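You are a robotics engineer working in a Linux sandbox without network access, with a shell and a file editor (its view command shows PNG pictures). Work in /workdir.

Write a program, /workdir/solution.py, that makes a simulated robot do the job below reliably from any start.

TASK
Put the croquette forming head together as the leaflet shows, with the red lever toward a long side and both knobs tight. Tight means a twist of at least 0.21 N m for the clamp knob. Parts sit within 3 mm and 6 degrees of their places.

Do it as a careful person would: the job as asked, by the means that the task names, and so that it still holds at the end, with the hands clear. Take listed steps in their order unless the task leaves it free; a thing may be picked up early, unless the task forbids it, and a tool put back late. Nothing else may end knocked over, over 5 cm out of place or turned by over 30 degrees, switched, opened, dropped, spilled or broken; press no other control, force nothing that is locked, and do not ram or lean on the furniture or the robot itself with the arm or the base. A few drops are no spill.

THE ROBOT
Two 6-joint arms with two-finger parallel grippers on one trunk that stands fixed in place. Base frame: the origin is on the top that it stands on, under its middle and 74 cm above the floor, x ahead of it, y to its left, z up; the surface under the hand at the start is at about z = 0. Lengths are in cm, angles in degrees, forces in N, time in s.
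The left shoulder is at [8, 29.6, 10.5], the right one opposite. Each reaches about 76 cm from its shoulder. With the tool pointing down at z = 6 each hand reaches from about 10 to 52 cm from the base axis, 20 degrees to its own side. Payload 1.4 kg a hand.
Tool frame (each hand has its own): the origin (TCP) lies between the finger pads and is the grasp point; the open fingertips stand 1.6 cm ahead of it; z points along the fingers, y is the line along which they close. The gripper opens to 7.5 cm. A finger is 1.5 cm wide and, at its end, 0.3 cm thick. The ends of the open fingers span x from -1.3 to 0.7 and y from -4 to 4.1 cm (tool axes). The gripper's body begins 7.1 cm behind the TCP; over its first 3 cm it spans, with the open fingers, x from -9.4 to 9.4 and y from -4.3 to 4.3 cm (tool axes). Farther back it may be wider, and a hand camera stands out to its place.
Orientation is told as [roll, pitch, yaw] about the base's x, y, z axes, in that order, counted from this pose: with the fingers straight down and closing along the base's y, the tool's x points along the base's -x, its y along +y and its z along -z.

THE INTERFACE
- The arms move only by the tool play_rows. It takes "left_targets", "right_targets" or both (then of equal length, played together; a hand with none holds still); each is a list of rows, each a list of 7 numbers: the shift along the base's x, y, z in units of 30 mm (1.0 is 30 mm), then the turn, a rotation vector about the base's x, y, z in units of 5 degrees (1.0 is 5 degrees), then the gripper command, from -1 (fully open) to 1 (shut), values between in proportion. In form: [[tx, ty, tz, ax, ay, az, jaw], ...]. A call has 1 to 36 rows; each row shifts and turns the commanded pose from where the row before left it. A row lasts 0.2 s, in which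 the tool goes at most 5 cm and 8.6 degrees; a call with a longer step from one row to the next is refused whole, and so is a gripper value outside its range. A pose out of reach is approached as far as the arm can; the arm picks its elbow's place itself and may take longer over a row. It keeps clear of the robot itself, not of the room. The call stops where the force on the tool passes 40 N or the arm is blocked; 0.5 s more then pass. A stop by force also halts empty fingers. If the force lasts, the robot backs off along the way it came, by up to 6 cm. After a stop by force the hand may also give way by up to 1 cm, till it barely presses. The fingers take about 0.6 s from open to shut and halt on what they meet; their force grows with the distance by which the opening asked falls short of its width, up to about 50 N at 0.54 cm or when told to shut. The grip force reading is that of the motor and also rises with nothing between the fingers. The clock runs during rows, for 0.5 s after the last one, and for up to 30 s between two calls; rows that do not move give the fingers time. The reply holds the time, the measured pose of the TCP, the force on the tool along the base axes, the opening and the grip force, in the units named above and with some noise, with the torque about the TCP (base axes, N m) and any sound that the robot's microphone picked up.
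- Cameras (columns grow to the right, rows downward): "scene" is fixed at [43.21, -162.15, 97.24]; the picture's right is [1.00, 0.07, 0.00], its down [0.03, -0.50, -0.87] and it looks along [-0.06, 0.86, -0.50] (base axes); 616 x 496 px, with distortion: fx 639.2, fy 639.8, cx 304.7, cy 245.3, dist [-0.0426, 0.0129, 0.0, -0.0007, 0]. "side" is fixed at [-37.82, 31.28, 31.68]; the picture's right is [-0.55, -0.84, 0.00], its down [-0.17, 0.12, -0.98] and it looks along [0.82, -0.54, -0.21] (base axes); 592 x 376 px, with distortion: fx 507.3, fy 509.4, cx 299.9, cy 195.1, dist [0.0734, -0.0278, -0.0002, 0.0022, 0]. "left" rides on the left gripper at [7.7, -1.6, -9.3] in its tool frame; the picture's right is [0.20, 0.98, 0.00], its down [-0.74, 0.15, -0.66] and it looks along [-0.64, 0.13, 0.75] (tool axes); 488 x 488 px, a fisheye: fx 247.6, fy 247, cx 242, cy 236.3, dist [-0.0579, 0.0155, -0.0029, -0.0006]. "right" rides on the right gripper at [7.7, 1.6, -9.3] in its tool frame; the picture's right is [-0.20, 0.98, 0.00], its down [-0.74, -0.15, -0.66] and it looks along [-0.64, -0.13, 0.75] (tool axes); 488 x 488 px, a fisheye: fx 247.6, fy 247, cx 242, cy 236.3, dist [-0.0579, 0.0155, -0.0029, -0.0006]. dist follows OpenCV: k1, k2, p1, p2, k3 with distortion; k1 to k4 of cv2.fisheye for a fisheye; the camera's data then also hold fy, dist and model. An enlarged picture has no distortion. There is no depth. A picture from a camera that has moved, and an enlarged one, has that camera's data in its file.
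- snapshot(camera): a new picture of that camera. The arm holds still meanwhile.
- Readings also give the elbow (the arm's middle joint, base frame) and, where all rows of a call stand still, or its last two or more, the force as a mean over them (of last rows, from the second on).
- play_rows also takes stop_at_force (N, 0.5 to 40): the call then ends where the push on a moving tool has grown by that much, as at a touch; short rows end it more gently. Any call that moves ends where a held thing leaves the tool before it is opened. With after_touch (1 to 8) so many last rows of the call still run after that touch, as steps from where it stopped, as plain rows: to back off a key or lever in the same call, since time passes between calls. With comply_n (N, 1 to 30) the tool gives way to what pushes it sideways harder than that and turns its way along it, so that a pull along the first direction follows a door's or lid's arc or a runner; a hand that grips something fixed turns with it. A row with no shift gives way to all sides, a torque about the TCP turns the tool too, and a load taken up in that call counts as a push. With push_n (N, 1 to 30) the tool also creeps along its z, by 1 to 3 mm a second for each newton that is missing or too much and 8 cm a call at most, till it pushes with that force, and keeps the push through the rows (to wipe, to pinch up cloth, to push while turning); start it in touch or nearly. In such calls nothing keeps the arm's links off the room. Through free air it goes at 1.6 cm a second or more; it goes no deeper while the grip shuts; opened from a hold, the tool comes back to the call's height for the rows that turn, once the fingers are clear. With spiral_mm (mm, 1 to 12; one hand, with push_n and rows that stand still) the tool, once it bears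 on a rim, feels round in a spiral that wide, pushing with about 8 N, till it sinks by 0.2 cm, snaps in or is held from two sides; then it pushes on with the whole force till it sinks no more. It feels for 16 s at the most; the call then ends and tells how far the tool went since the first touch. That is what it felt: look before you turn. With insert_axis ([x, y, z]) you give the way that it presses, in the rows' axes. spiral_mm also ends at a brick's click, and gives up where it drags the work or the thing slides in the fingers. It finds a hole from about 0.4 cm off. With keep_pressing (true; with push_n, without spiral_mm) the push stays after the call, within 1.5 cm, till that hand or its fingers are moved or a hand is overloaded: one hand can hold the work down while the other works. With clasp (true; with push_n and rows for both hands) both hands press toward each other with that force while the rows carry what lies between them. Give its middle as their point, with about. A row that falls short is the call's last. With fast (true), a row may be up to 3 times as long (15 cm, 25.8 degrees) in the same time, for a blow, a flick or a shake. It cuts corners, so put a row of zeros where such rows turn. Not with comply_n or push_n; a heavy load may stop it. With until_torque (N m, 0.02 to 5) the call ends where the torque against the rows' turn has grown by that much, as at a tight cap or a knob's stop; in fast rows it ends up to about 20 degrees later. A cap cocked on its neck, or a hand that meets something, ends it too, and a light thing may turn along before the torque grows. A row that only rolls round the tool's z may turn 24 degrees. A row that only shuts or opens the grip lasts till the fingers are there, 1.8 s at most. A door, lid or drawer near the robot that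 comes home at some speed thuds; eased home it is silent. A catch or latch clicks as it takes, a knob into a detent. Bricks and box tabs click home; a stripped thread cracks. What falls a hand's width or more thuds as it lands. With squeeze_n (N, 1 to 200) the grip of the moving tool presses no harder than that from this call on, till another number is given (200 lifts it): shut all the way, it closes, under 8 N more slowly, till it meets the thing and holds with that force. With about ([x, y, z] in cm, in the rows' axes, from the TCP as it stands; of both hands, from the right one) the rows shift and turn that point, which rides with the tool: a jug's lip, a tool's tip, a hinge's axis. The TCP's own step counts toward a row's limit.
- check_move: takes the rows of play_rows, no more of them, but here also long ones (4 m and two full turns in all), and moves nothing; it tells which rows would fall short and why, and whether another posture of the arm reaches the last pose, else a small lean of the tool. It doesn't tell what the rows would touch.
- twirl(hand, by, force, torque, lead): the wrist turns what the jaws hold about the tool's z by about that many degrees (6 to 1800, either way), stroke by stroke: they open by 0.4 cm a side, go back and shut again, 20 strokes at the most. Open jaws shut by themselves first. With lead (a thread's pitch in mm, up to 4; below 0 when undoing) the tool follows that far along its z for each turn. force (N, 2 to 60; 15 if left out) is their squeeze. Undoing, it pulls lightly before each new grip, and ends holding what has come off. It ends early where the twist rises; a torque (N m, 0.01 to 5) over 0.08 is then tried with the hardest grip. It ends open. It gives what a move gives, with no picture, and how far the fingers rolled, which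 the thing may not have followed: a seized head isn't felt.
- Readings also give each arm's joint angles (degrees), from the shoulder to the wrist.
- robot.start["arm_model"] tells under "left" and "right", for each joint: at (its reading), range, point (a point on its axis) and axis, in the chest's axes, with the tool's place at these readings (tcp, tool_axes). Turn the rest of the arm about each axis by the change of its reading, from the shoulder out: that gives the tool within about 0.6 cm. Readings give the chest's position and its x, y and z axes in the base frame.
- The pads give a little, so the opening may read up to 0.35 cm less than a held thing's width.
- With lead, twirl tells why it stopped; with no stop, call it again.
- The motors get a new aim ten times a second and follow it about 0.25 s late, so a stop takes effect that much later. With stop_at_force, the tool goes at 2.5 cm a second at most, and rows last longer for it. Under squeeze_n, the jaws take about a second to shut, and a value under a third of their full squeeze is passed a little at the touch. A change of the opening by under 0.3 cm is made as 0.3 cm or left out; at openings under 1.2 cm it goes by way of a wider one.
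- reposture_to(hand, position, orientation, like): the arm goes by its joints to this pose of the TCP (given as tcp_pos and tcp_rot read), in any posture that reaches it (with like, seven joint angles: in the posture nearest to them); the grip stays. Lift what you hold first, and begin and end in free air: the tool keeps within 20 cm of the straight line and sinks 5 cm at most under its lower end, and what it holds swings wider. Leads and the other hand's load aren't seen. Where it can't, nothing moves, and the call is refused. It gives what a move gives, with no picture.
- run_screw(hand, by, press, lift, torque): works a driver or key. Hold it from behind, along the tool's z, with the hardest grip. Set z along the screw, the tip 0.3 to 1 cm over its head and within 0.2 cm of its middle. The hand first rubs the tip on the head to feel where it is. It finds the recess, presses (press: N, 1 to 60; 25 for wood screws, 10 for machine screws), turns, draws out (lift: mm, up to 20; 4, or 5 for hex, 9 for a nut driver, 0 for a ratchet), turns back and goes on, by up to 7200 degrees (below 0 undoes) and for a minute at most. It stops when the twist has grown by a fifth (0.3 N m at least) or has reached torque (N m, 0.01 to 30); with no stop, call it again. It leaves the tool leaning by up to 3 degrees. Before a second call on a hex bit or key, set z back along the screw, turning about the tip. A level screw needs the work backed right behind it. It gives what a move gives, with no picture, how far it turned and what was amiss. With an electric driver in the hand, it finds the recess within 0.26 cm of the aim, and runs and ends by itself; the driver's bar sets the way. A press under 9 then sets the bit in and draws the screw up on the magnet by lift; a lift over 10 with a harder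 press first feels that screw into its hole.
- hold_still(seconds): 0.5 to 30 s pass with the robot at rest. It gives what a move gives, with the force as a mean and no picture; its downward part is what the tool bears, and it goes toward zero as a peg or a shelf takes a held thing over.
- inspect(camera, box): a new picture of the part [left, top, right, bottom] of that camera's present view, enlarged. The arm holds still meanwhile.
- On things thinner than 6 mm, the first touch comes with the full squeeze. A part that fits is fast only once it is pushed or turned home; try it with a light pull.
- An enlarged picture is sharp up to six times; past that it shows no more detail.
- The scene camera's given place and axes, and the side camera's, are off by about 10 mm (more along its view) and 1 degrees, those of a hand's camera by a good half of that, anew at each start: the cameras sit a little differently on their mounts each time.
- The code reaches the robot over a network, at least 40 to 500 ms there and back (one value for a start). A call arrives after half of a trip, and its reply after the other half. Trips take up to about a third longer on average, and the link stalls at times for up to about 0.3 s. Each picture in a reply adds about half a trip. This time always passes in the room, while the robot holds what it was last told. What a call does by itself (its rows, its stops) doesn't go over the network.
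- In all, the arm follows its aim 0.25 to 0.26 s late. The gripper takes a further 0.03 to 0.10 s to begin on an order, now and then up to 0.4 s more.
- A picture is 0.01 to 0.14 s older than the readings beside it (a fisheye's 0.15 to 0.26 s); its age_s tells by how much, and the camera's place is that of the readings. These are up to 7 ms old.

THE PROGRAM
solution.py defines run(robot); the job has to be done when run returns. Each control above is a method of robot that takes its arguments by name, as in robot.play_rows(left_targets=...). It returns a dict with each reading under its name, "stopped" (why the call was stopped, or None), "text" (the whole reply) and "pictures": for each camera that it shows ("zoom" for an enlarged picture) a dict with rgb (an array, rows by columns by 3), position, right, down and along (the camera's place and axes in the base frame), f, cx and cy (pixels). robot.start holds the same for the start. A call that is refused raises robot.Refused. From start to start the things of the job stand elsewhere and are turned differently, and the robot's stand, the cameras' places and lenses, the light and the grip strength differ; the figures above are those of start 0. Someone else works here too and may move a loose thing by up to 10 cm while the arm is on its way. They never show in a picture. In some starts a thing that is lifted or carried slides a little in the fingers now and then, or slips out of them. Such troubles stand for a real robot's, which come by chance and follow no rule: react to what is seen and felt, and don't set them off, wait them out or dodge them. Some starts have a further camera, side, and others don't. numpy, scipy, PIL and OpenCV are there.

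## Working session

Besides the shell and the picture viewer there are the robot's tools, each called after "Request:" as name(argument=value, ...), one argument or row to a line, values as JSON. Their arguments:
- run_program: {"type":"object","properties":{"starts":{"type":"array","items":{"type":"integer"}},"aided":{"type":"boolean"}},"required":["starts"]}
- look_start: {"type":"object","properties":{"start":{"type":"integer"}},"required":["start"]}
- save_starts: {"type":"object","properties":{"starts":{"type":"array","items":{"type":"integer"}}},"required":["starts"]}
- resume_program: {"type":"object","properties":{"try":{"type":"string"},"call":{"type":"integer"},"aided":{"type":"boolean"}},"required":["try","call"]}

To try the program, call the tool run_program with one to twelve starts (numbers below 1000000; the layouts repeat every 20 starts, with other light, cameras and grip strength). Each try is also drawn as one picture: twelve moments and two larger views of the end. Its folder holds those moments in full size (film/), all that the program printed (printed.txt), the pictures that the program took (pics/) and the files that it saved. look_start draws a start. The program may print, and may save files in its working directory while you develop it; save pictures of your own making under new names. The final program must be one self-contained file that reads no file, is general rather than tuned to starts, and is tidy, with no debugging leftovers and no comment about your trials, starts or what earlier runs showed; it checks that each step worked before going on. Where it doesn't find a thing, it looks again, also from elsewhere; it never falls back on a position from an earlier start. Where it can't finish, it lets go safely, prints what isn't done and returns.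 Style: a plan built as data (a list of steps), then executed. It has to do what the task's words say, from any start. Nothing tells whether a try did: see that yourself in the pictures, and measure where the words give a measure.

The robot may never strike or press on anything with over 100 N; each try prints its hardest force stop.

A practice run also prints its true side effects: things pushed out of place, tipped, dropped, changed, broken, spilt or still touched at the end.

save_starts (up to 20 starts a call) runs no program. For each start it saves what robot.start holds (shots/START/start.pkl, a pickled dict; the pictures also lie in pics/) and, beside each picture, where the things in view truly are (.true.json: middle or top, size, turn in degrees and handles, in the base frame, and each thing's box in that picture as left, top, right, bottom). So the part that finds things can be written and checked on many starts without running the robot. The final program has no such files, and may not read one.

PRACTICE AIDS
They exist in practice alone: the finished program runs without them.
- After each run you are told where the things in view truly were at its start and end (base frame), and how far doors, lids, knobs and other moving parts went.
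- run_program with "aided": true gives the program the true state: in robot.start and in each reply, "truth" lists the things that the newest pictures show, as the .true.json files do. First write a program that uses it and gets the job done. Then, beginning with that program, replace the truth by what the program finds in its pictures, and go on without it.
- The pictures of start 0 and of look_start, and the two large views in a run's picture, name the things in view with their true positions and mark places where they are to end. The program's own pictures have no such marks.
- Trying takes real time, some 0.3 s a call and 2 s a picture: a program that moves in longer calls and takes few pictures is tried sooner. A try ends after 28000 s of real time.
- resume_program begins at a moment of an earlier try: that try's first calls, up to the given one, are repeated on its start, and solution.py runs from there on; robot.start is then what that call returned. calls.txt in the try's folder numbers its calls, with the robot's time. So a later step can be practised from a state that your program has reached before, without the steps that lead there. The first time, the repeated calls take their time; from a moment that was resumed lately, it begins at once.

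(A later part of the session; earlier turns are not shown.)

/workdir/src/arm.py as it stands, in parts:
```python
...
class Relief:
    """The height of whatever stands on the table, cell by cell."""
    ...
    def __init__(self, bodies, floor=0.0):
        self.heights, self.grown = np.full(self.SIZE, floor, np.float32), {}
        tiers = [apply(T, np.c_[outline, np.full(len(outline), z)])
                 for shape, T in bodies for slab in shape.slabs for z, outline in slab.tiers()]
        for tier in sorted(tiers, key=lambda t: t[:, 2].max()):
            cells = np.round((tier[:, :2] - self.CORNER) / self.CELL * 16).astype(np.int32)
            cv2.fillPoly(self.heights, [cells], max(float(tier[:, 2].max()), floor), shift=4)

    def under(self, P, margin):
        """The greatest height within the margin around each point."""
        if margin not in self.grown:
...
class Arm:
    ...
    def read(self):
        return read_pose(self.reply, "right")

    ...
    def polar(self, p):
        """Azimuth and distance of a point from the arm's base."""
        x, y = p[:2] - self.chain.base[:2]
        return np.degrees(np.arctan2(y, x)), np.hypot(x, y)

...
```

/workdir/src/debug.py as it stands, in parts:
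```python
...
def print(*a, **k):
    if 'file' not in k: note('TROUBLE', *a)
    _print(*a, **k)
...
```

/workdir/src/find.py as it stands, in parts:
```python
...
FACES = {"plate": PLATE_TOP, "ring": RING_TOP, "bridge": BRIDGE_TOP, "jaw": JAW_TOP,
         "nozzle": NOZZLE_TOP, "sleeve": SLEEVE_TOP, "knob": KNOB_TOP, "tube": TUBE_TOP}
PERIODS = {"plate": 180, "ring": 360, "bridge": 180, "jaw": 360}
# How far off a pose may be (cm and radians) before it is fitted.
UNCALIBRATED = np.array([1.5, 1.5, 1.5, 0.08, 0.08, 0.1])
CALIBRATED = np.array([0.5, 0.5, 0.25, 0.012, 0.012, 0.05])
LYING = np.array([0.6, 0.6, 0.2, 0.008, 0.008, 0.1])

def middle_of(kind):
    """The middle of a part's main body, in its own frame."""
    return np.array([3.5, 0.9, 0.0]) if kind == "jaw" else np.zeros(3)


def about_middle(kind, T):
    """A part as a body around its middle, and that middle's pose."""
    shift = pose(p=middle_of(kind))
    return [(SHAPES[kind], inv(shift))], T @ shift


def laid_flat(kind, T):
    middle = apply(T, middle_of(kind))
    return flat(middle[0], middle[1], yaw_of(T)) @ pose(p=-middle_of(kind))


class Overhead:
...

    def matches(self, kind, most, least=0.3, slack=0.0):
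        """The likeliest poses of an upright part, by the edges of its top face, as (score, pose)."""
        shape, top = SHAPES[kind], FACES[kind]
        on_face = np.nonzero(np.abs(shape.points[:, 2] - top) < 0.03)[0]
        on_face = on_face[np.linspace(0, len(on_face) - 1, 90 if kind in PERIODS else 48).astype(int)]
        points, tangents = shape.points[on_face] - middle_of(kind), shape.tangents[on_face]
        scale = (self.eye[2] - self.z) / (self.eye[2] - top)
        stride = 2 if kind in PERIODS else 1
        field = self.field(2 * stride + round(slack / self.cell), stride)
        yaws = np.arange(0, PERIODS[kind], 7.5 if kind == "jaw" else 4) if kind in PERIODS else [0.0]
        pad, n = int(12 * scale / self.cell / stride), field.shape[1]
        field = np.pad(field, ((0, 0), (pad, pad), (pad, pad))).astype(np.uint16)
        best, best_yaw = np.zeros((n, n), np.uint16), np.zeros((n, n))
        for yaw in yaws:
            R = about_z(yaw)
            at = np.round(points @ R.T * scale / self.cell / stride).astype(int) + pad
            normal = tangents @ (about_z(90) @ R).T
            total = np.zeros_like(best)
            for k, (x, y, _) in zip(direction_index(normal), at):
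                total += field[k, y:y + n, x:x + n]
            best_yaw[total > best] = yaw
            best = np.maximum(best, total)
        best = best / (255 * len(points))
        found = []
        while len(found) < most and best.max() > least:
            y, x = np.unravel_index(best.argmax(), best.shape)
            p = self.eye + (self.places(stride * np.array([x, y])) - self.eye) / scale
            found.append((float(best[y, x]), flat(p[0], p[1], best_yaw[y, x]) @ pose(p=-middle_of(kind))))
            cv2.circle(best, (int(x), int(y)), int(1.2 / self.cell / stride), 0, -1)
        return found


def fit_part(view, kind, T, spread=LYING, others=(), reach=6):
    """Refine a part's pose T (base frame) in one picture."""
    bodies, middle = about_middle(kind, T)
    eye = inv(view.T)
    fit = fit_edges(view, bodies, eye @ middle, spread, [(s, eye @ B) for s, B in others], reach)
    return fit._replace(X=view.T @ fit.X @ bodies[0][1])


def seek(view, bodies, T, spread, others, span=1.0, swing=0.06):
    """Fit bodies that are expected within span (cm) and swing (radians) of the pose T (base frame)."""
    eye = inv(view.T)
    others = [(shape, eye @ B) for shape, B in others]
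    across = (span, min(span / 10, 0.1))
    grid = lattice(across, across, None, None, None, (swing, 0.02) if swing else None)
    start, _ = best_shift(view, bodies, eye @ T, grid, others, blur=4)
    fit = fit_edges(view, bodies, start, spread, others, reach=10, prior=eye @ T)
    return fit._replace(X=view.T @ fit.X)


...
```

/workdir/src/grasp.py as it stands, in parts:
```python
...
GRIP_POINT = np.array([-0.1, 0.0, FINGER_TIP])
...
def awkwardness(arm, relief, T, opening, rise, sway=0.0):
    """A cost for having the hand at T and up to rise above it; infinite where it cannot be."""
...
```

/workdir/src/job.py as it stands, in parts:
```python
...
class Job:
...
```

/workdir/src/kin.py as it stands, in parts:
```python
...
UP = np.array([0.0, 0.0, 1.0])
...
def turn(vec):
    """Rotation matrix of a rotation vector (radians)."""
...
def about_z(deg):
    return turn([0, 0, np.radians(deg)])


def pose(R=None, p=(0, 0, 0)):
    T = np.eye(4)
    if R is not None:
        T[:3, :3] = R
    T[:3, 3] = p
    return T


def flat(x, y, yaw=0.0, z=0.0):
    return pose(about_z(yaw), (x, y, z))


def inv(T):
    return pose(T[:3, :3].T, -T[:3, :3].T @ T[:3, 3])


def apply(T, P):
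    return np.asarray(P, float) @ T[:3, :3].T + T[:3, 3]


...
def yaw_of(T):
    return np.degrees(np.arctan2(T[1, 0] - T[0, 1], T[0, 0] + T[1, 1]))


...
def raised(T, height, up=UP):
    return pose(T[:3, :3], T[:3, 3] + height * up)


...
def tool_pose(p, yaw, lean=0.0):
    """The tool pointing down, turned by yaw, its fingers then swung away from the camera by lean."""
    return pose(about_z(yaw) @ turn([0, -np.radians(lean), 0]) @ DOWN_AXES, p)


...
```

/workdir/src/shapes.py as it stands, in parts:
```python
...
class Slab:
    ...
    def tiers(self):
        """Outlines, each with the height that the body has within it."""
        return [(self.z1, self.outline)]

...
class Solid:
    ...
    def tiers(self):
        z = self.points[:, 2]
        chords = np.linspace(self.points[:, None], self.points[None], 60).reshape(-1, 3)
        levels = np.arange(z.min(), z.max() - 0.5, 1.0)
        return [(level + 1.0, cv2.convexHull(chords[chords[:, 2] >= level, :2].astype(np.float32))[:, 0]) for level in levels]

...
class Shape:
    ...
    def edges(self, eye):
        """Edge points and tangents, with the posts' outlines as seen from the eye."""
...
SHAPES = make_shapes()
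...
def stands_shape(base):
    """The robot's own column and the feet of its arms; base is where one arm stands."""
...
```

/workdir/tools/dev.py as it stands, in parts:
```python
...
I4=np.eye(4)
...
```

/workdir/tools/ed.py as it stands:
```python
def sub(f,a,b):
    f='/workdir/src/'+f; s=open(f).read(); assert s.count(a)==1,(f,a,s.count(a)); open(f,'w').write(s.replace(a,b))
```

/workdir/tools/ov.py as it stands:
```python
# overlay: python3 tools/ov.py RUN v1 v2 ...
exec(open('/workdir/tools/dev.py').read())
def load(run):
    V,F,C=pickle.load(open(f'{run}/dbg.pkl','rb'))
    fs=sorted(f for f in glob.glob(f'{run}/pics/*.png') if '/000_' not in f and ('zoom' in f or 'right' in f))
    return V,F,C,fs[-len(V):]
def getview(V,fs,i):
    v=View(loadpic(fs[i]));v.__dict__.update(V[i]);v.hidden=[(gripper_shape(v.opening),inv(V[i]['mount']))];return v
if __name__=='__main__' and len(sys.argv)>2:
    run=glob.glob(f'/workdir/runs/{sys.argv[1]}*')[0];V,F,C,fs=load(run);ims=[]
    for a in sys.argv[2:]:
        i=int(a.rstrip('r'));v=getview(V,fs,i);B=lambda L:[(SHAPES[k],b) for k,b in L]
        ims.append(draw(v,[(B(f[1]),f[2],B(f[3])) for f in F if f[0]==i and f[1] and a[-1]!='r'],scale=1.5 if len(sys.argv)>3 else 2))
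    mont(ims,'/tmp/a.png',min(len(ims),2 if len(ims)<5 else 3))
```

```bash
cd /workdir; grep -n "fit v" runs/025_start55/log.txt | awk '$2>=380 && $2<=470' | cut -c1-140 | grep -E " (400|444|41[0-9]|45[5-9]) " | head -40; python3 - <<'E'
import pickle
V,F,C=pickle.load(open('runs/025_start55/dbg.pkl','rb'))
print([(j,v['n']) for j,v in enumerate(V) if 385<=v['n']<=470])
E
```

```text
480: 400 1045    fit v138 plate share 0.59 n 686 [ 0.03 -0.05  0.16 -0.43 -0.09  0.23]
481: 400 1045    fit v138 bridge share 0.78 n 648 [ 0.12 -0.08  0.46 -1.24 -2.78  0.62]
488: 414 1066    fit v144 bridge share 0.78 n 697 [ 0.07 -0.07 -0.08  0.37  0.11  0.11]
490: 416 1070    fit v145 bridge share 0.80 n 657 [-0.02  0.02  0.07 -0.38 -0.24 -0.15]
532: 444 1196    fit v152 plate share 0.52 n 700 [ 0.03  0.01  0.12 -0.73 -0.19  0.09]
533: 444 1196    fit v152 bridge share 0.48 n 674 [ 0.02  0.29  0.93  3.32  5.73 -1.05]
534: 444 1196    fit v152 bridge share 0.78 n 700 [ 0.05  0.1   1.66 -9.57  5.58 -1.57]
535: 444 1197    fit v152 bridge share 0.78 n 700 [ 0.05  0.1   1.31 -9.54  5.56 -1.57]
536: 444 1197    fit v152 bridge share 0.69 n 699 [-0.07  0.15  0.82 -7.96  6.12 -1.24]
537: 444 1197    fit v152 bridge share 0.80 n 675 [ 0.05  0.11  0.61 -9.68  5.59 -1.56]
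538: 444 1197    fit v152 bridge share 0.81 n 700 [ 0.05  0.12  0.26 -9.54  5.55 -1.62]
539: 444 1198    fit v152 bridge share 0.81 n 700 [ 0.05  0.12 -0.09 -9.54  5.52 -1.63]
540: 444 1198    fit v152 bridge share 0.80 n 700 [ 0.05  0.13 -0.44 -9.6   5.53 -1.62]
541: 444 1198    fit v152 bridge share 0.81 n 700 [ 0.05  0.13 -0.78 -9.68  5.58 -1.58]
548: 458 1219    fit v158 bridge share 0.82 n 683 [-0.01 -0.08  0.01  0.29  0.05  0.1 ]
[(136, 386), (137, 388), (138, 400), (139, 403), (140, 405), (141, 407), (142, 409), (143, 411), (144, 414), (145, 416), (146, 422), (147, 424), (148, 426), (149, 428), (150, 430), (151, 432), (152, 444), (153, 447), (154, 449), (155, 451), (156, 453), (157, 455), (158, 458), (159, 460), (160, 462), (161, 468), (162, 470)]
```

```bash
cd /workdir/runs; for d in 022_start28 022_start30 025_start53 025_start54 025_start55 025_start56 025_start58 025_start63; do echo "== $d"; grep -E "FORGET|  part |SEARCH|SURVEYED|TROUBLE" $d/log.txt | awk '/SURVEYED/{f=1} f' | cut -c1-110 | head -24; done
```

```text
== 022_start28
  48  192 SURVEYED []
  96  335   FORGET jaw [35.47 -9.7   0.  ]
  96  335   FORGET jaw [35.47 -9.7   0.  ]
  96  335 TROUBLE jaw 3 on its pin: something has been moved
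 100  345 SEARCH [ 34.99 -10.37   8.72]
 106  359   part jaw [ 33.31 -14.66] 41
 106  359 SEARCHED []
 267  707 TROUBLE drive ring over the pegs: the arm stopped (stopped in row 5 (right hand): the held thing lef
 268  707   FORGET ring [ 61.36 -34.26   0.22]
 272  714 SEARCH [ 60.08 -37.83   5.8 ]
 278  725   part ring [ 59.38 -33.25] 147
 278  725 SEARCHED []
 587 2137   FORGET knob [ 74.59 -20.69   0.37]
 587 2137 TROUBLE second knob on its stud: the fingers missed the knob
 591 2152 SEARCH [ 73.01 -20.57   4.83]
 597 2182   part knob [ 74.83 -17.53] 0
 597 2182 SEARCHED []
 611 2262 TROUBLE second knob on its stud: the knob is not in the hand as it should be
 625 2336 SEARCH [ 70.7  -17.53   5.26]
 631 2362 SEARCHED []
 805 3362 TROUBLE The forming head is put together.
 805 3362 TROUBLE calls 805 time 3362 cpu 102 MB 470
== 022_start30
  48  210 SURVEYED []
 261  864   FORGET sleeve [ 25.17 -43.56   0.  ]
 261  864   FORGET sleeve [ 25.17 -43.56   0.  ]
 261  864 TROUBLE first sleeve on its stud: something has been moved
 265  872 SEARCH [ 25.64 -42.58   9.83]
 271  884   part sleeve [ 30.67 -43.62] 0
 271  884 SEARCHED []
 630 3366 TROUBLE The forming head is put together.
 630 3366 TROUBLE calls 630 time 3366 cpu 74 MB 452
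== 025_start53
  50  215 SURVEYED ['tube']
 604 2623 SEARCH [ 40.77 -13.66   0.  ]
 637 2688 SEARCHED ['tube']
 637 2688 TROUBLE filling tube in the nozzle: no tube was found
 641 2698 SEARCH [39.15  1.99 12.01]
 655 2726   part tube [16.38 16.98] 0
 655 2726 SEARCHED []
 679 2779 TROUBLE The forming head is put together.
 679 2779 TROUBLE calls 679 time 2779 cpu 91 MB 468
== 025_start54
  50  225 SURVEYED []
 577 2805   FORGET nozzle [ 33.94 -31.96   0.  ]
 577 2805   FORGET nozzle [ 33.94 -31.96   0.  ]
 577 2805 TROUBLE nozzle in the bridge: something has been moved
 582 2815 SEARCH [ 33.46 -32.01   8.94]
 588 2826   part nozzle [ 34.3  -32.08] 0
 588 2826 SEARCHED []
 621 2890 TROUBLE filling tube in the nozzle: the arm stopped (stopped in row 10 (right hand): the held thing 
 622 2891   FORGET tube [29.44 16.37  3.97]
 627 2899 SEARCH [36.93  6.62 12.49]
 633 2913   part tube [51.94 -9.54] 0
 633 2913 SEARCHED []
 642 2941   FORGET tube [ 50.42 -10.75  -0.43]
 642 2941 TROUBLE filling tube in the nozzle: the fingers missed the tube
 647 2948 SEARCH [ 49.96 -10.51   7.26]
 677 3007 SEARCHED ['tube']
 677 3007 SEARCH [ 42.36 -14.57   0.  ]
 709 3067 SEARCHED ['tube']
 709 3067 TROUBLE filling tube in the nozzle: no tube was found
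 713 3075 SEARCH [39.08  1.96 12.19]
 745 3137 SEARCHED ['tube']
 745 3137 SEARCH [ 42.31 -14.64   0.  ]
 775 3201 SEARCHED ['tube']
 775 3201 TROUBLE filling tube in the nozzle: no tube was found
== 025_start55
  50  209 SURVEYED []
 180  461   FORGET nozzle [47.12 -9.63  0.  ]
 180  461   FORGET jaw [38.37 -3.24  0.  ]
 180  461 TROUBLE jaw 5 on its pin: something has been moved
 185  468 SEARCH [39.28 -4.12  8.79]
 191  477   part jaw [38.42 -3.3 ] -169
 191  477   part nozzle [ 52.39 -11.54] 0
 191  477 SEARCHED []
 400 1045 TROUBLE bridge on the studs: the bridge does not sit right
 405 1053 SEARCH [ 42.87 -24.51   8.73]
 411 1062 SEARCHED []
 444 1198 TROUBLE bridge on the studs: the bridge does not sit right
 449 1206 SEARCH [ 42.87 -24.52   9.89]
 455 1215 SEARCHED []
 627 2053 TROUBLE second knob on its stud: the base plate is not where it was
 644 2099 SEARCH [ 38.29 -17.78   9.93]
 650 2110 SEARCHED []
 823 3102 TROUBLE The forming head is put together.
 823 3102 TROUBLE calls 823 time 3102 cpu 104 MB 471
== 025_start56
  50  210 SURVEYED []
 169  440   FORGET jaw [20.37 21.8   0.  ]
 169  440   FORGET jaw [20.37 21.8   0.  ]
 169  440 TROUBLE jaw 6 on its pin: something has been moved
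 174  448 SEARCH [21.27 19.68  8.58]
 180  460   part jaw [16.25 27.86] 163
 180  460 SEARCHED []
 309  810   FORGET sleeve [18.72  1.51  0.  ]
 309  810   FORGET sleeve [18.72  1.51  0.  ]
 309  810 TROUBLE second sleeve on its stud: something has been moved
 314  820 SEARCH [18.55  0.98  8.93]
 320  832   part sleeve [18.95  2.18] 0
 320  832 SEARCHED []
 637 2731   FORGET nozzle [16.47 -4.05  0.  ]
 637 2731   FORGET nozzle [16.47 -4.05  0.  ]
 637 2731 TROUBLE nozzle in the bridge: something has been moved
 642 2739 SEARCH [16.31 -4.51  8.95]
 646 2748   part nozzle [16.75 -3.69] 0
 646 2748 SEARCHED []
 697 2850 TROUBLE The forming head is put together.
 697 2850 TROUBLE calls 697 time 2850 cpu 96 MB 468
== 025_start58
  50  221 SURVEYED []
 601 2841   FORGET nozzle [20.   -5.74  0.  ]
 601 2841   FORGET nozzle [20.   -5.74  0.  ]
 601 2841 TROUBLE nozzle in the bridge: something has been moved
 606 2849 SEARCH [19.76 -6.04  8.99]
 612 2859   part nozzle [20.24 -5.39] 0
 612 2859 SEARCHED []
 683 3028 TROUBLE The forming head is put together.
 683 3028 TROUBLE calls 683 time 3028 cpu 89 MB 467
== 025_start63
  50  197 SURVEYED []
 604 2702 TROUBLE filling tube in the nozzle: the arm stopped (stopped in row 4 (right hand): the held thing l
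 605 2703   FORGET tube [14.41 -9.62  0.56]
 610 2713 SEARCH [ 13.99 -10.67   9.52]
 614 2721   part tube [ 14.19 -10.4 ] 0
 614 2721 SEARCHED []
 643 2801 TROUBLE The forming head is put together.
 643 2801 TROUBLE calls 643 time 2801 cpu 81 MB 467
```

```bash
cd /workdir; python3 tools/ov.py 025_start55 138 152 143r 158
```

```text
(no output)
```

View /tmp/a.png

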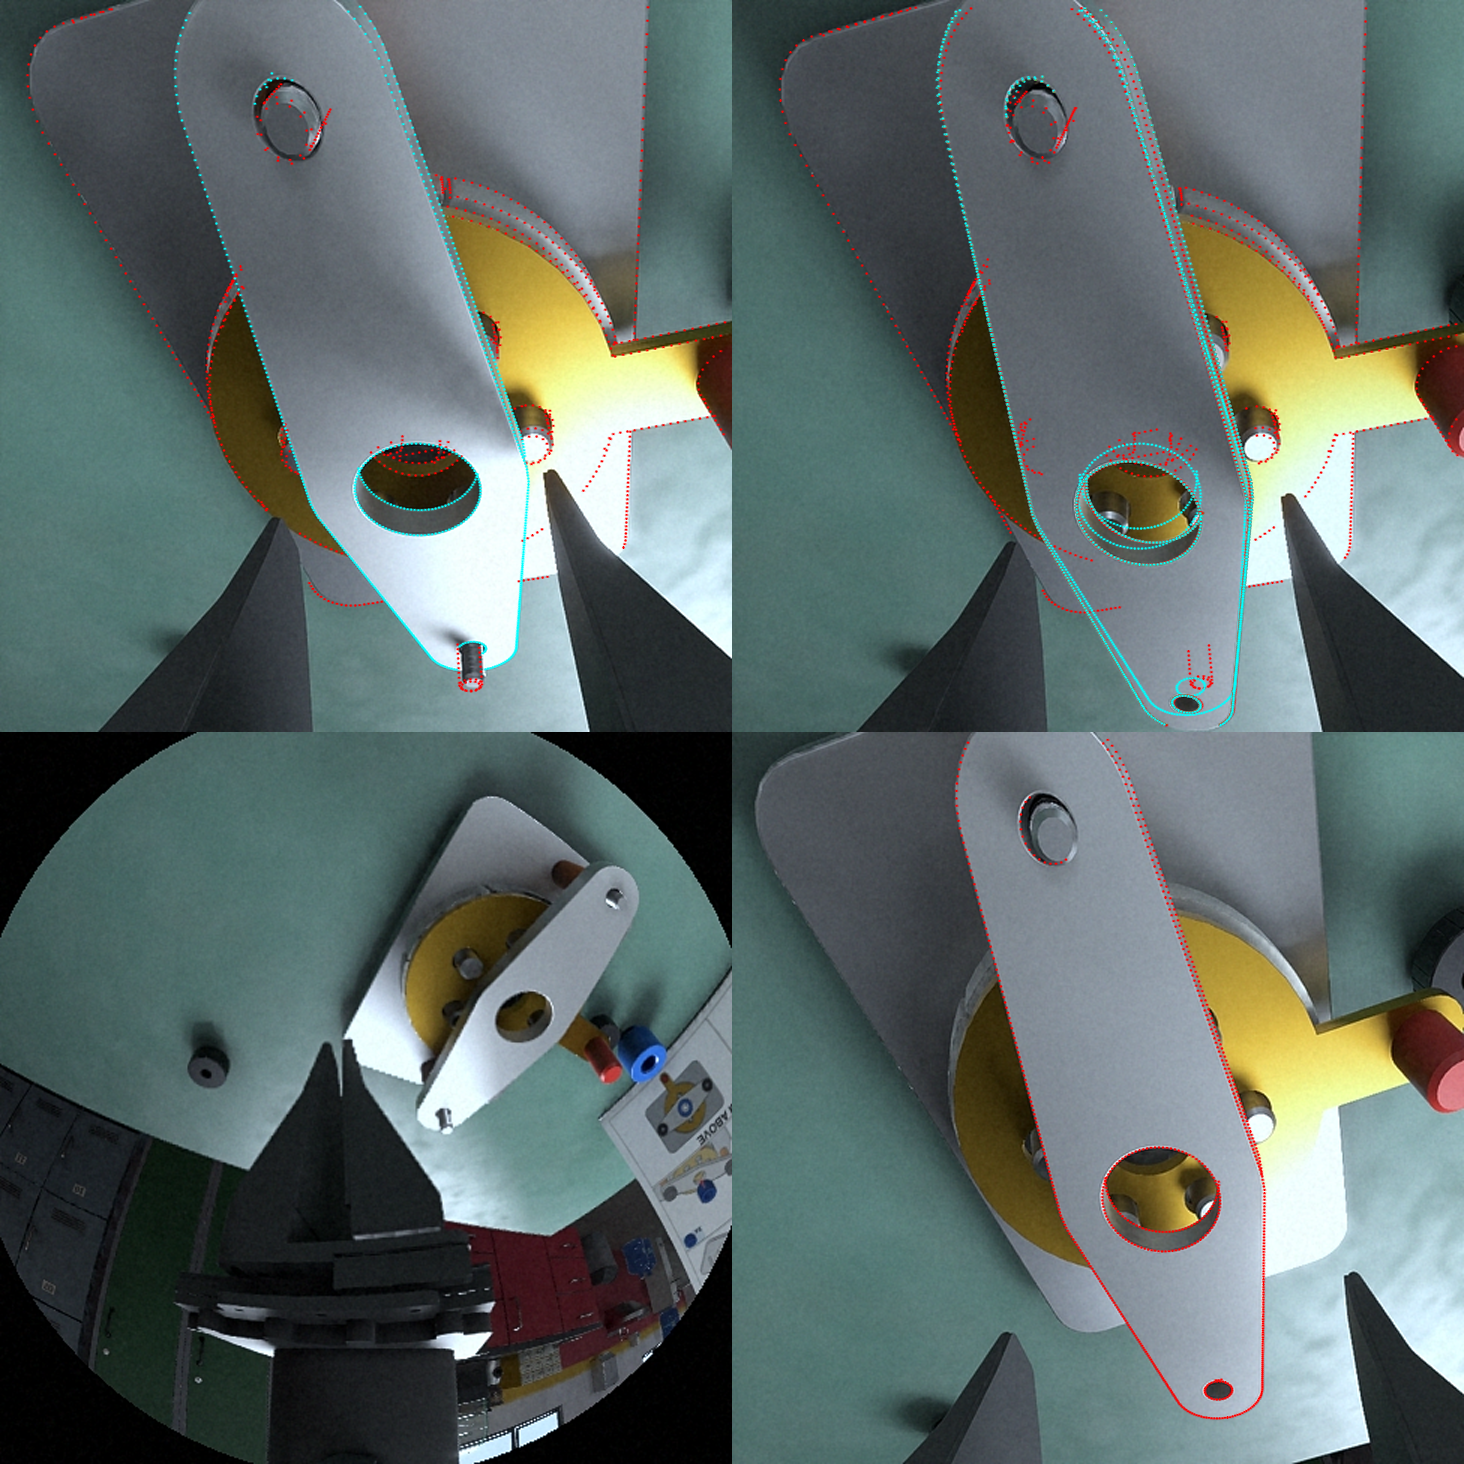

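```bash
cd /workdir; cat > /tmp/q.py <<'E'
import pickle,numpy as np,sys
for run,a,b in (('025_start54',612,623),('025_start63',598,606),('022_start28',262,269),('022_start44',206,215)):
    V,F,C=pickle.load(open(f'runs/{run}/dbg.pkl','rb'))
    print(run)
    for i in range(a,b):
        n,k,r=C[i]
        if n=='play_rows':print(i+1,k,r.get('t'),r.get('right_tcp_pos'),r.get('right_tcp_rot'),r.get('right_force'),r.get('right_grip_width'),r.get('right_finger_force'),r.get('stopped'),[(x,r[x]) for x in r if x not in ('t',) and not x.startswith(('left','right','chest','cmd','truth','stopped'))])
E
python3 /tmp/q.py; grep -h -A3 -B8 "STOPPED.*held" runs/025_start54/log.txt runs/025_start63/log.txt | cut -c1-260
```

```text
025_start54
613 {} 1637.0 [28.53, 16.13, 6.66] [2.1, -22.8, 61.8] [0.3, 1.0, 0.3] 4.07 0.0 None []
615 {} 1639.8 [28.62, 16.24, 5.33] [2.1, -23.0, 61.7] [0.3, 2.2, 0.7] 4.07 0.1 None []
616 {} 1641.8 [28.61, 16.25, 4.78] [2.1, -23.0, 61.7] [1.8, 1.7, 1.1] 4.07 0.0 None []
617 {} 1643.2 [28.6, 16.25, 4.78] [2.1, -23.0, 61.7] [0.9, 2.3, 0.5] 2.27 50.9 None []
618 {} 1645.2 [28.53, 16.08, 6.55] [2.1, -22.7, 61.7] [-1.5, -4.0, -1.1] 2.27 51.2 None []
619 {} 1647.1 [28.04, 15.14, 8.2] [2.1, -21.8, 61.8] [-0.2, 0.9, -1.5] 2.27 50.6 None []
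621 {} 1650.8 [35.56, 6.08, 11.77] [2.1, -22.4, 48.9] [-0.4, 0.1, 0.8] 0.0 33.1 stopped in row 10 (right hand): the held thing left the tool; the commanded pose is now the measured one []
622 {'squeeze_n': 200} 1652.0 [35.58, 6.06, 11.75] [2.0, -22.4, 48.8] [0.2, -0.1, -1.6] 0.0 33.0 None []
623 {} 1653.6 [35.58, 6.06, 11.75] [2.0, -22.4, 48.8] [0.3, -0.3, -0.3] 0.0 32.6 None []
025_start63
600 {} 1349.2 [15.08, -9.66, 5.95] [-1.5, -17.2, 67.3] [0.0, 0.8, 0.0] 4.07 0.0 None []
601 {} 1350.8 [15.07, -9.68, 5.46] [-1.5, -17.5, 67.3] [0.3, -0.5, -0.4] 4.07 0.0 None []
602 {} 1351.8 [15.1, -9.7, 5.46] [-1.4, -17.5, 67.3] [0.6, 0.6, 2.4] 2.26 52.9 None []
603 {} 1353.5 [15.07, -9.86, 7.17] [-1.4, -16.9, 67.3] [0.0, -0.4, -0.6] 2.26 52.9 None []
604 {} 1354.6 [14.87, -10.24, 9.41] [-1.4, -17.3, 67.4] [0.5, -1.3, -1.7] 0.0 34.9 stopped in row 4 (right hand): the held thing left the tool; the commanded pose is now the measured one []
605 {'squeeze_n': 200} 1355.5 [14.88, -10.25, 9.39] [-1.4, -17.2, 67.4] [0.1, -0.3, -0.3] 0.0 34.9 None []
606 {} 1356.7 [14.88, -10.25, 9.39] [-1.4, -17.2, 67.4] [-0.5, -0.8, -0.5] 0.0 35.3 None []
022_start28
263 {} 540.0 [61.31, -37.28, 1.92] [1.7, -27.2, 4.9] [3.1, -0.5, 1.7] 5.94 0.0 None []
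264 {} 541.2 [61.32, -37.25, 1.9] [1.7, -27.2, 5.0] [2.7, 0.3, 1.9] 5.94 0.0 None []
265 {} 542.8 [61.31, -37.24, 1.94] [1.9, -27.2, 4.8] [1.5, -0.4, 1.6] 4.14 53.6 None []
266 {} 544.4 [61.07, -37.18, 2.68] [2.1, -26.3, 4.7] [-2.6, 0.4, -2.9] 4.08 50.4 None []
267 {} 546.5 [60.22, -37.29, 5.72] [1.6, -27.1, 5.0] [1.5, -0.5, 0.7] 0.0 41.2 stopped in row 5 (right hand): the held thing left the tool; the commanded pose is now the measured one []
268 {'squeeze_n': 200} 547.3 [60.21, -37.29, 5.7] [1.6, -27.1, 5.0] [0.5, 0.0, 0.4] 0.0 41.5 None []
269 {} 551.0 [50.42, -31.51, 12.56] [4.9, -9.1, -21.4] [-0.8, -0.3, -0.7] 0.6 0.2 None []
022_start44
207 {} 490.0 [59.08, -45.24, 2.72] [-4.2, -29.8, -2.0] [1.7, -1.1, 0.3] 5.93 0.0 None []
208 {} 491.5 [59.09, -45.23, 2.7] [-4.2, -29.8, -1.9] [3.3, -1.0, 2.6] 5.93 0.1 None []
209 {} 493.3 [59.04, -45.26, 2.71] [-3.9, -30.0, -2.1] [-0.9, 0.9, -0.2] 4.16 55.9 None []
210 {} 495.2 [58.71, -45.1, 3.41] [-3.7, -28.6, -2.2] [-3.9, 1.1, -2.2] 4.09 53.3 None []
211 {} 497.3 [57.4, -44.97, 4.35] [-3.4, -27.0, -2.4] [3.3, -0.8, -3.3] 4.07 51.2 None []
213 {} 500.2 [57.97, -45.35, 9.73] [-4.8, -29.7, -2.1] [0.1, 0.3, -0.6] 0.0 43.1 stopped in row 4 (right hand): the held thing left the tool; the commanded pose is now the measured one []
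214 {'squeeze_n': 200} 501.3 [57.97, -45.34, 9.74] [-4.8, -29.7, -2.1] [-0.1, -0.2, -0.4] 0.0 43.6 None []
215 {} 505.2 [43.55, -33.0, 12.93] [-4.8, -8.0, 15.5] [2.1, 0.0, 0.0] 0.6 0.1 None []
 613 2877    settle [-0.01 -0.07 -0.07 -0.07 -0.04  0.07] [0.3 1.  0.3] q [63. 46. 55. 57. 89.  1.] cmd-q [ 0.1 -0.  -0.  -0.2  0.1  0.7]
 614 2878    fit v181 tube share 0.66 n 245 [ 0.06 -0.03  0.07 -0.09  0.13  0.07]
 616 2881    lower [ 0.01  0.1   0.08  0.2  -0.26 -0.1 ] [1.8 1.7 1.1]
 620 2887    fit v182 tube share 0.69 n 189 [-0.02  0.   -0.03 -0.09 -0.08  0.63]
 620 2887    fit v182 tube share 0.69 n 189 [-0.02  0.   -0.03 -0.06 -0.08  0.43]
 620 2887    fit v182 tube share 0.69 n 189 [-0.02  0.   -0.03 -0.06 -0.08  0.43]
 620 2887   picked w 2.27 hold vs plan [-0.07 -0.07 -0.05 -0.01  0.44 -0.26]
 621 2890 TEXT ['stopped in row 10 (right hand): the held thing left the tool; the commanded pose is now the measured one']
 621 2890 STOPPED stopped in row 10 (right hand): the held thing left the tool; the commanded pose is now th [35.56, 6.08, 11.77] w 0.0
 621 2890 TROUBLE filling tube in the nozzle: the arm stopped (stopped in row 10 (right hand): the held thing left the tool; the commanded pose is now the measured one)
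 621 2890 STEP 15 filling tube in the nozzle AGAIN
 622 2891   FORGET tube [29.44 16.37  3.97]
--
 593 2684    fit v171 nozzle share 0.83 n 349 [-0.17  0.01  0.13  0.98  1.66  0.04]
 593 2684 STEP 15 filling tube in the nozzle 
 593 2685   pick tube cost 0.6 az/r [66.99 21.74] q [ 67. -15. 134.  44.  92.  -1.] lean 14
 597 2692    fit v173 tube share 0.68 n 237 [-0.11  0.4   0.42  0.29  0.86 -0.12]
 598 2694    settle [-0.02 -0.    0.18  0.39 -0.31 -0.15] [ 0.  -0.5  0.7] q [ 67. -16. 129.  50.  91.  -0.] cmd-q [-0.4 -0.2  0.4 -0.2  0.1  0. ]
 599 2695    fit v174 tube share 0.66 n 239 [ 0.   -0.04  0.14  1.03 -0.69 -0.01]
 601 2698    lower [-0.07 -0.02  0.06 -0.02  0.02 -0.05] [ 0.3 -0.5 -0.4]
 604 2702 TEXT ['stopped in row 4 (right hand): the held thing left the tool; the commanded pose is now the measured one']
 604 2702 STOPPED stopped in row 4 (right hand): the held thing left the tool; the commanded pose is now the [14.87, -10.24, 9.41] w 0.0
 604 2702 TROUBLE filling tube in the nozzle: the arm stopped (stopped in row 4 (right hand): the held thing left the tool; the commanded pose is now the measured one)
 604 2702 STEP 15 filling tube in the nozzle AGAIN
 605 2703   FORGET tube [14.41 -9.62  0.56]
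```

```bash
cd /workdir; cat > /tmp/q.py <<'E'
exec(open('/workdir/tools/t15.py').read().split("if __name__")[0])
job=Job(R);arm=job.arm
print(np.degrees(arm.chain.limits).round())
relief=Relief([(stands_shape(arm.chain.base),I4)])
def G(p,yaw,lean): return tool_pose(p,yaw,lean)@pose(p=-(GRIP_POINT-(0,0,.5)))
for z,name in ((1.1,'lying axis'),(3.7,'tube head'),(2.0,'sleeve')):
  print(name)
  for r in (16,22,28,34,40,46,52,58):
    row=[]
    for yaw in (0,30,60,90,120):
        p=arm.chain.base+np.r_[polar(r,20),z]
        ok=[l for l in range(-70,80,2) if np.isfinite(awkwardness(arm,relief,G(p,20+yaw,l),4.0,3.0,0.5))]
        row.append('%3d..%2d'%(ok[0],ok[-1]) if ok else '   -   ')
    print(r,row)
E
python3 /tmp/q.py; grep -E "pick ring|SETDOWN" runs/025_start55/log.txt; python3 - <<'E'
import pickle
V,F,C=pickle.load(open('/workdir/runs/025_start54/dbg.pkl','rb'))
print([(j,v['n']) for j,v in enumerate(V) if 618<=v['n']<=680])
E
```

```text
[[-148.  173.]
 [ -88.  118.]
 [  22.  175.]
 [ -88.   88.]
 [   2.  178.]
 [-118.  118.]]
lying axis
16 ['-34.. 0', '-34..-2', '-34..48', '-34..34', '-34.. 8']
22 ['-34..38', '-34..48', '-34..48', '-34..40', '-34.. 8']
28 ['-26..48', '-30..48', '-34..48', '-34..44', '-34.. 6']
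34 ['-18..48', '-20..48', '-32..48', '-34..48', '-34.. 6']
40 [' -8..48', '-12..48', '-22..48', '-34..48', '-34.. 4']
46 ['  0..48', '  0..48', ' -6..48', '-34..46', '-34.. 2']
52 [' 14..48', ' 14..48', ' 16..48', '   -   ', '-34.. 0']
58 [' 26..48', ' 28..48', ' 44..48', '   -   ', '-34..-26']
tube head
16 ['-36.. 0', '-40..-2', '-48..54', '-48..34', '-48.. 8']
22 ['-28..38', '-32..52', '-44..58', '-48..40', '-48.. 8']
28 ['-20..58', '-24..58', '-36..58', '-48..44', '-48.. 6']
34 ['-14..58', '-16..58', '-26..58', '-48..50', '-48.. 6']
40 [' -6..58', ' -6..58', '-16..58', '-48..50', '-48.. 4']
46 ['  4..58', '  2..58', '  0..58', '-34..34', '-48.. 2']
52 [' 16..58', ' 16..58', ' 20..58', '   -   ', '-48..-4']
58 [' 28..58', ' 30..58', ' 48..58', '   -   ', '-48..-30']
sleeve
16 ['-38.. 0', '-38..-2', '-38..50', '-38..34', '-38.. 8']
22 ['-32..38', '-36..50', '-38..50', '-38..40', '-38.. 8']
28 ['-24..50', '-28..50', '-38..50', '-38..44', '-38.. 6']
34 ['-16..50', '-18..50', '-30..50', '-38..50', '-38.. 6']
40 [' -8..50', '-10..50', '-20..50', '-38..50', '-38.. 4']
46 ['  2..50', '  0..50', ' -4..50', '-38..42', '-38.. 2']
52 [' 14..50', ' 14..50', ' 18..50', '   -   ', '-38..-2']
58 [' 26..50', ' 30..50', ' 46..50', '   -   ', '-38..-28']
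 225  536   SETDOWN jaw [37.   -9.12]
 262  610   pick ring cost 1.6 az/r [-8.06 51.06] q [-12.  55.  48.  62.  90.   0.] lean 14
 330  788   SETDOWN sleeve [16.48 -4.04]
 629 2061   SETDOWN knob [16.48 -4.04]
[(182, 620), (183, 625), (184, 627), (185, 629), (186, 631), (187, 633), (188, 636), (189, 645), (190, 647), (191, 649), (192, 651), (193, 653), (194, 655), (195, 657), (196, 659), (197, 661), (198, 663), (199, 665), (200, 667), (201, 669), (202, 671), (203, 673), (204, 675), (205, 677), (206, 679)]
```

```bash
cd /workdir; rm -rf /tmp/src_bak7; cp -r src /tmp/src_bak7; cat > /tmp/e.py <<'E'
exec(open('/workdir/tools/ed.py').read())
# ---- stances
sub('find.py','''PERIODS = {"plate": 180, "ring": 360, "bridge": 180, "jaw": 360}
''','''PERIODS = {"plate": 180, "ring": 360, "bridge": 180, "jaw": 360}
# By how many degrees a round part leans once it has fallen over.
FALLEN = {"sleeve": 90, "knob": 90, "nozzle": 90, "tube": 82.7}
''')
sub('find.py','''LYING = np.array''','''RESTING = np.array''')
sub('find.py','spread=LYING','spread=RESTING')
sub('find.py','''    return np.array([3.5, 0.9, 0.0]) if kind == "jaw" else np.zeros(3)


def about_middle(kind, T):
    """A part as a body around its middle, and that middle's pose."""
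    shift = pose(p=middle_of(kind))
    return [(SHAPES[kind], inv(shift))], T @ shift


def laid_flat(kind, T):
    middle = apply(T, middle_of(kind))
    return flat(middle[0], middle[1], yaw_of(T)) @ pose(p=-middle_of(kind))
''','''    return np.array([3.5, 0.9, 0.0]) if kind == "jaw" else FACES[kind] / 2 * UP * (kind in FALLEN)


def has_fallen(T):
    return T[2, 2] < 0.5


def heading_of(T):
    return np.degrees(np.arctan2(T[1, 2], T[0, 2])) if has_fallen(T) else yaw_of(T)


def about_middle(kind, T):
    """A part as a body in a level frame at its middle, and that frame's pose."""
    middle = pose(about_z(heading_of(T)), apply(T, middle_of(kind)))
    return [(SHAPES[kind], inv(middle) @ T)], middle


def resting(kind, x, y, heading, fallen=False):
    """The pose of a part that rests on the table with its middle at x, y."""
    if not fallen:
        return flat(x, y, heading) @ pose(p=-middle_of(kind) * (1, 1, 0))
    T = flat(x, y, heading) @ pose(turn([0, np.radians(FALLEN[kind]), 0])) @ pose(p=-middle_of(kind))
    return raised(T, -apply(T, SHAPES[kind].points)[:, 2].min())


def laid_flat(kind, T):
    return resting(kind, *apply(T, middle_of(kind))[:2], heading_of(T), has_fallen(T))


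def plan_of(kind, fallen):
    """The edges by which a resting part is known from above: their points, their tangents and their height."""
    shape, T = SHAPES[kind], resting(kind, 0, 0, 0, fallen)
    points, tangents = shape.edges(np.array([-100.0, 0, 0])) if fallen else (shape.points, shape.tangents)
    level = apply(T, middle_of(kind))[2] if fallen else FACES[kind]
    chosen = np.nonzero(np.abs(apply(T, points)[:, 2] - level) < (0.4 if fallen else 0.03))[0]
    chosen = chosen[np.linspace(0, len(chosen) - 1, 90 if fallen or kind in PERIODS else 48).astype(int)]
    return apply(T, points[chosen]), tangents[chosen] @ T[:3, :3].T, level
''')
sub('find.py','''    def matches(self, kind, most, least=0.3, slack=0.0):
        """The likeliest poses of an upright part, by the edges of its top face, as (score, pose)."""
        shape, top = SHAPES[kind], FACES[kind]
        on_face = np.nonzero(np.abs(shape.points[:, 2] - top) < 0.03)[0]
        on_face = on_face[np.linspace(0, len(on_face) - 1, 90 if kind in PERIODS else 48).astype(int)]
        points, tangents = shape.points[on_face] - middle_of(kind), shape.tangents[on_face]
        scale = (self.eye[2] - self.z) / (self.eye[2] - top)
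        stride = 2 if kind in PERIODS else 1
        field = self.field(2 * stride + round(slack / self.cell), stride)
        yaws = np.arange(0, PERIODS[kind], 7.5 if kind == "jaw" else 4) if kind in PERIODS else [0.0]
''','''    def matches(self, kind, most, fallen=False, slack=0.0, least=0.3):
        """The likeliest poses of a part that rests on the table, as (score, pose)."""
        points, tangents, level = plan_of(kind, fallen)
        scale = (self.eye[2] - self.z) / (self.eye[2] - level)
        stride = 2 if kind in PERIODS else 1
        field = self.field(2 * stride + round(slack / self.cell), stride)
        yaws = np.arange(0, 360 if fallen else PERIODS.get(kind, 1), 7.5 if fallen or kind == "jaw" else 4)
''')
sub('find.py','''flat(p[0], p[1], best_yaw[y, x]) @ pose(p=-middle_of(kind))))''','''resting(kind, p[0], p[1], best_yaw[y, x], fallen)))''')
sub('find.py','''def seek(view, bodies, T, spread, others, span=1.0, swing=0.06):''','''def seek(view, bodies, T, spread, others, span=1.0, swing=0.06):''')
# ---- relief of fallen parts
sub('arm.py','''        tiers = [apply(T, np.c_[outline, np.full(len(outline), z)])
                 for shape, T in bodies for slab in shape.slabs for z, outline in slab.tiers()]
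        for tier in sorted(tiers, key=lambda t: t[:, 2].max()):
            cells = np.round((tier[:, :2] - self.CORNER) / self.CELL * 16).astype(np.int32)
            cv2.fillPoly(self.heights, [cells], max(float(tier[:, 2].max()), floor), shift=4)
''','''        tiers = [apply(T, np.c_[outline, np.full(len(outline), z)])
                 for shape, T in bodies for slab in shape.slabs for z, outline in slab.tiers()]
        lumps = [apply(T, shape.points) for shape, T in bodies if has_fallen(T)]
        tiers += [points[ConvexHull(points[:, :2]).vertices] + np.ptp(points[:, 2]) / 2 * UP for points in lumps]
        for tier in sorted(tiers, key=lambda t: t[:, 2].max()):
            cells = np.round((tier[:, :2] - self.CORNER) / self.CELL * 16).astype(np.int32)
            cv2.fillPoly(self.heights, [cells], max(float(tier[:, 2].max()), floor), shift=4)
''')
E
python3 /tmp/e.py; python3 tools/ov.py 025_start54 185r 186r 187r 188r 189r 190r
```

```text
(no output)
```

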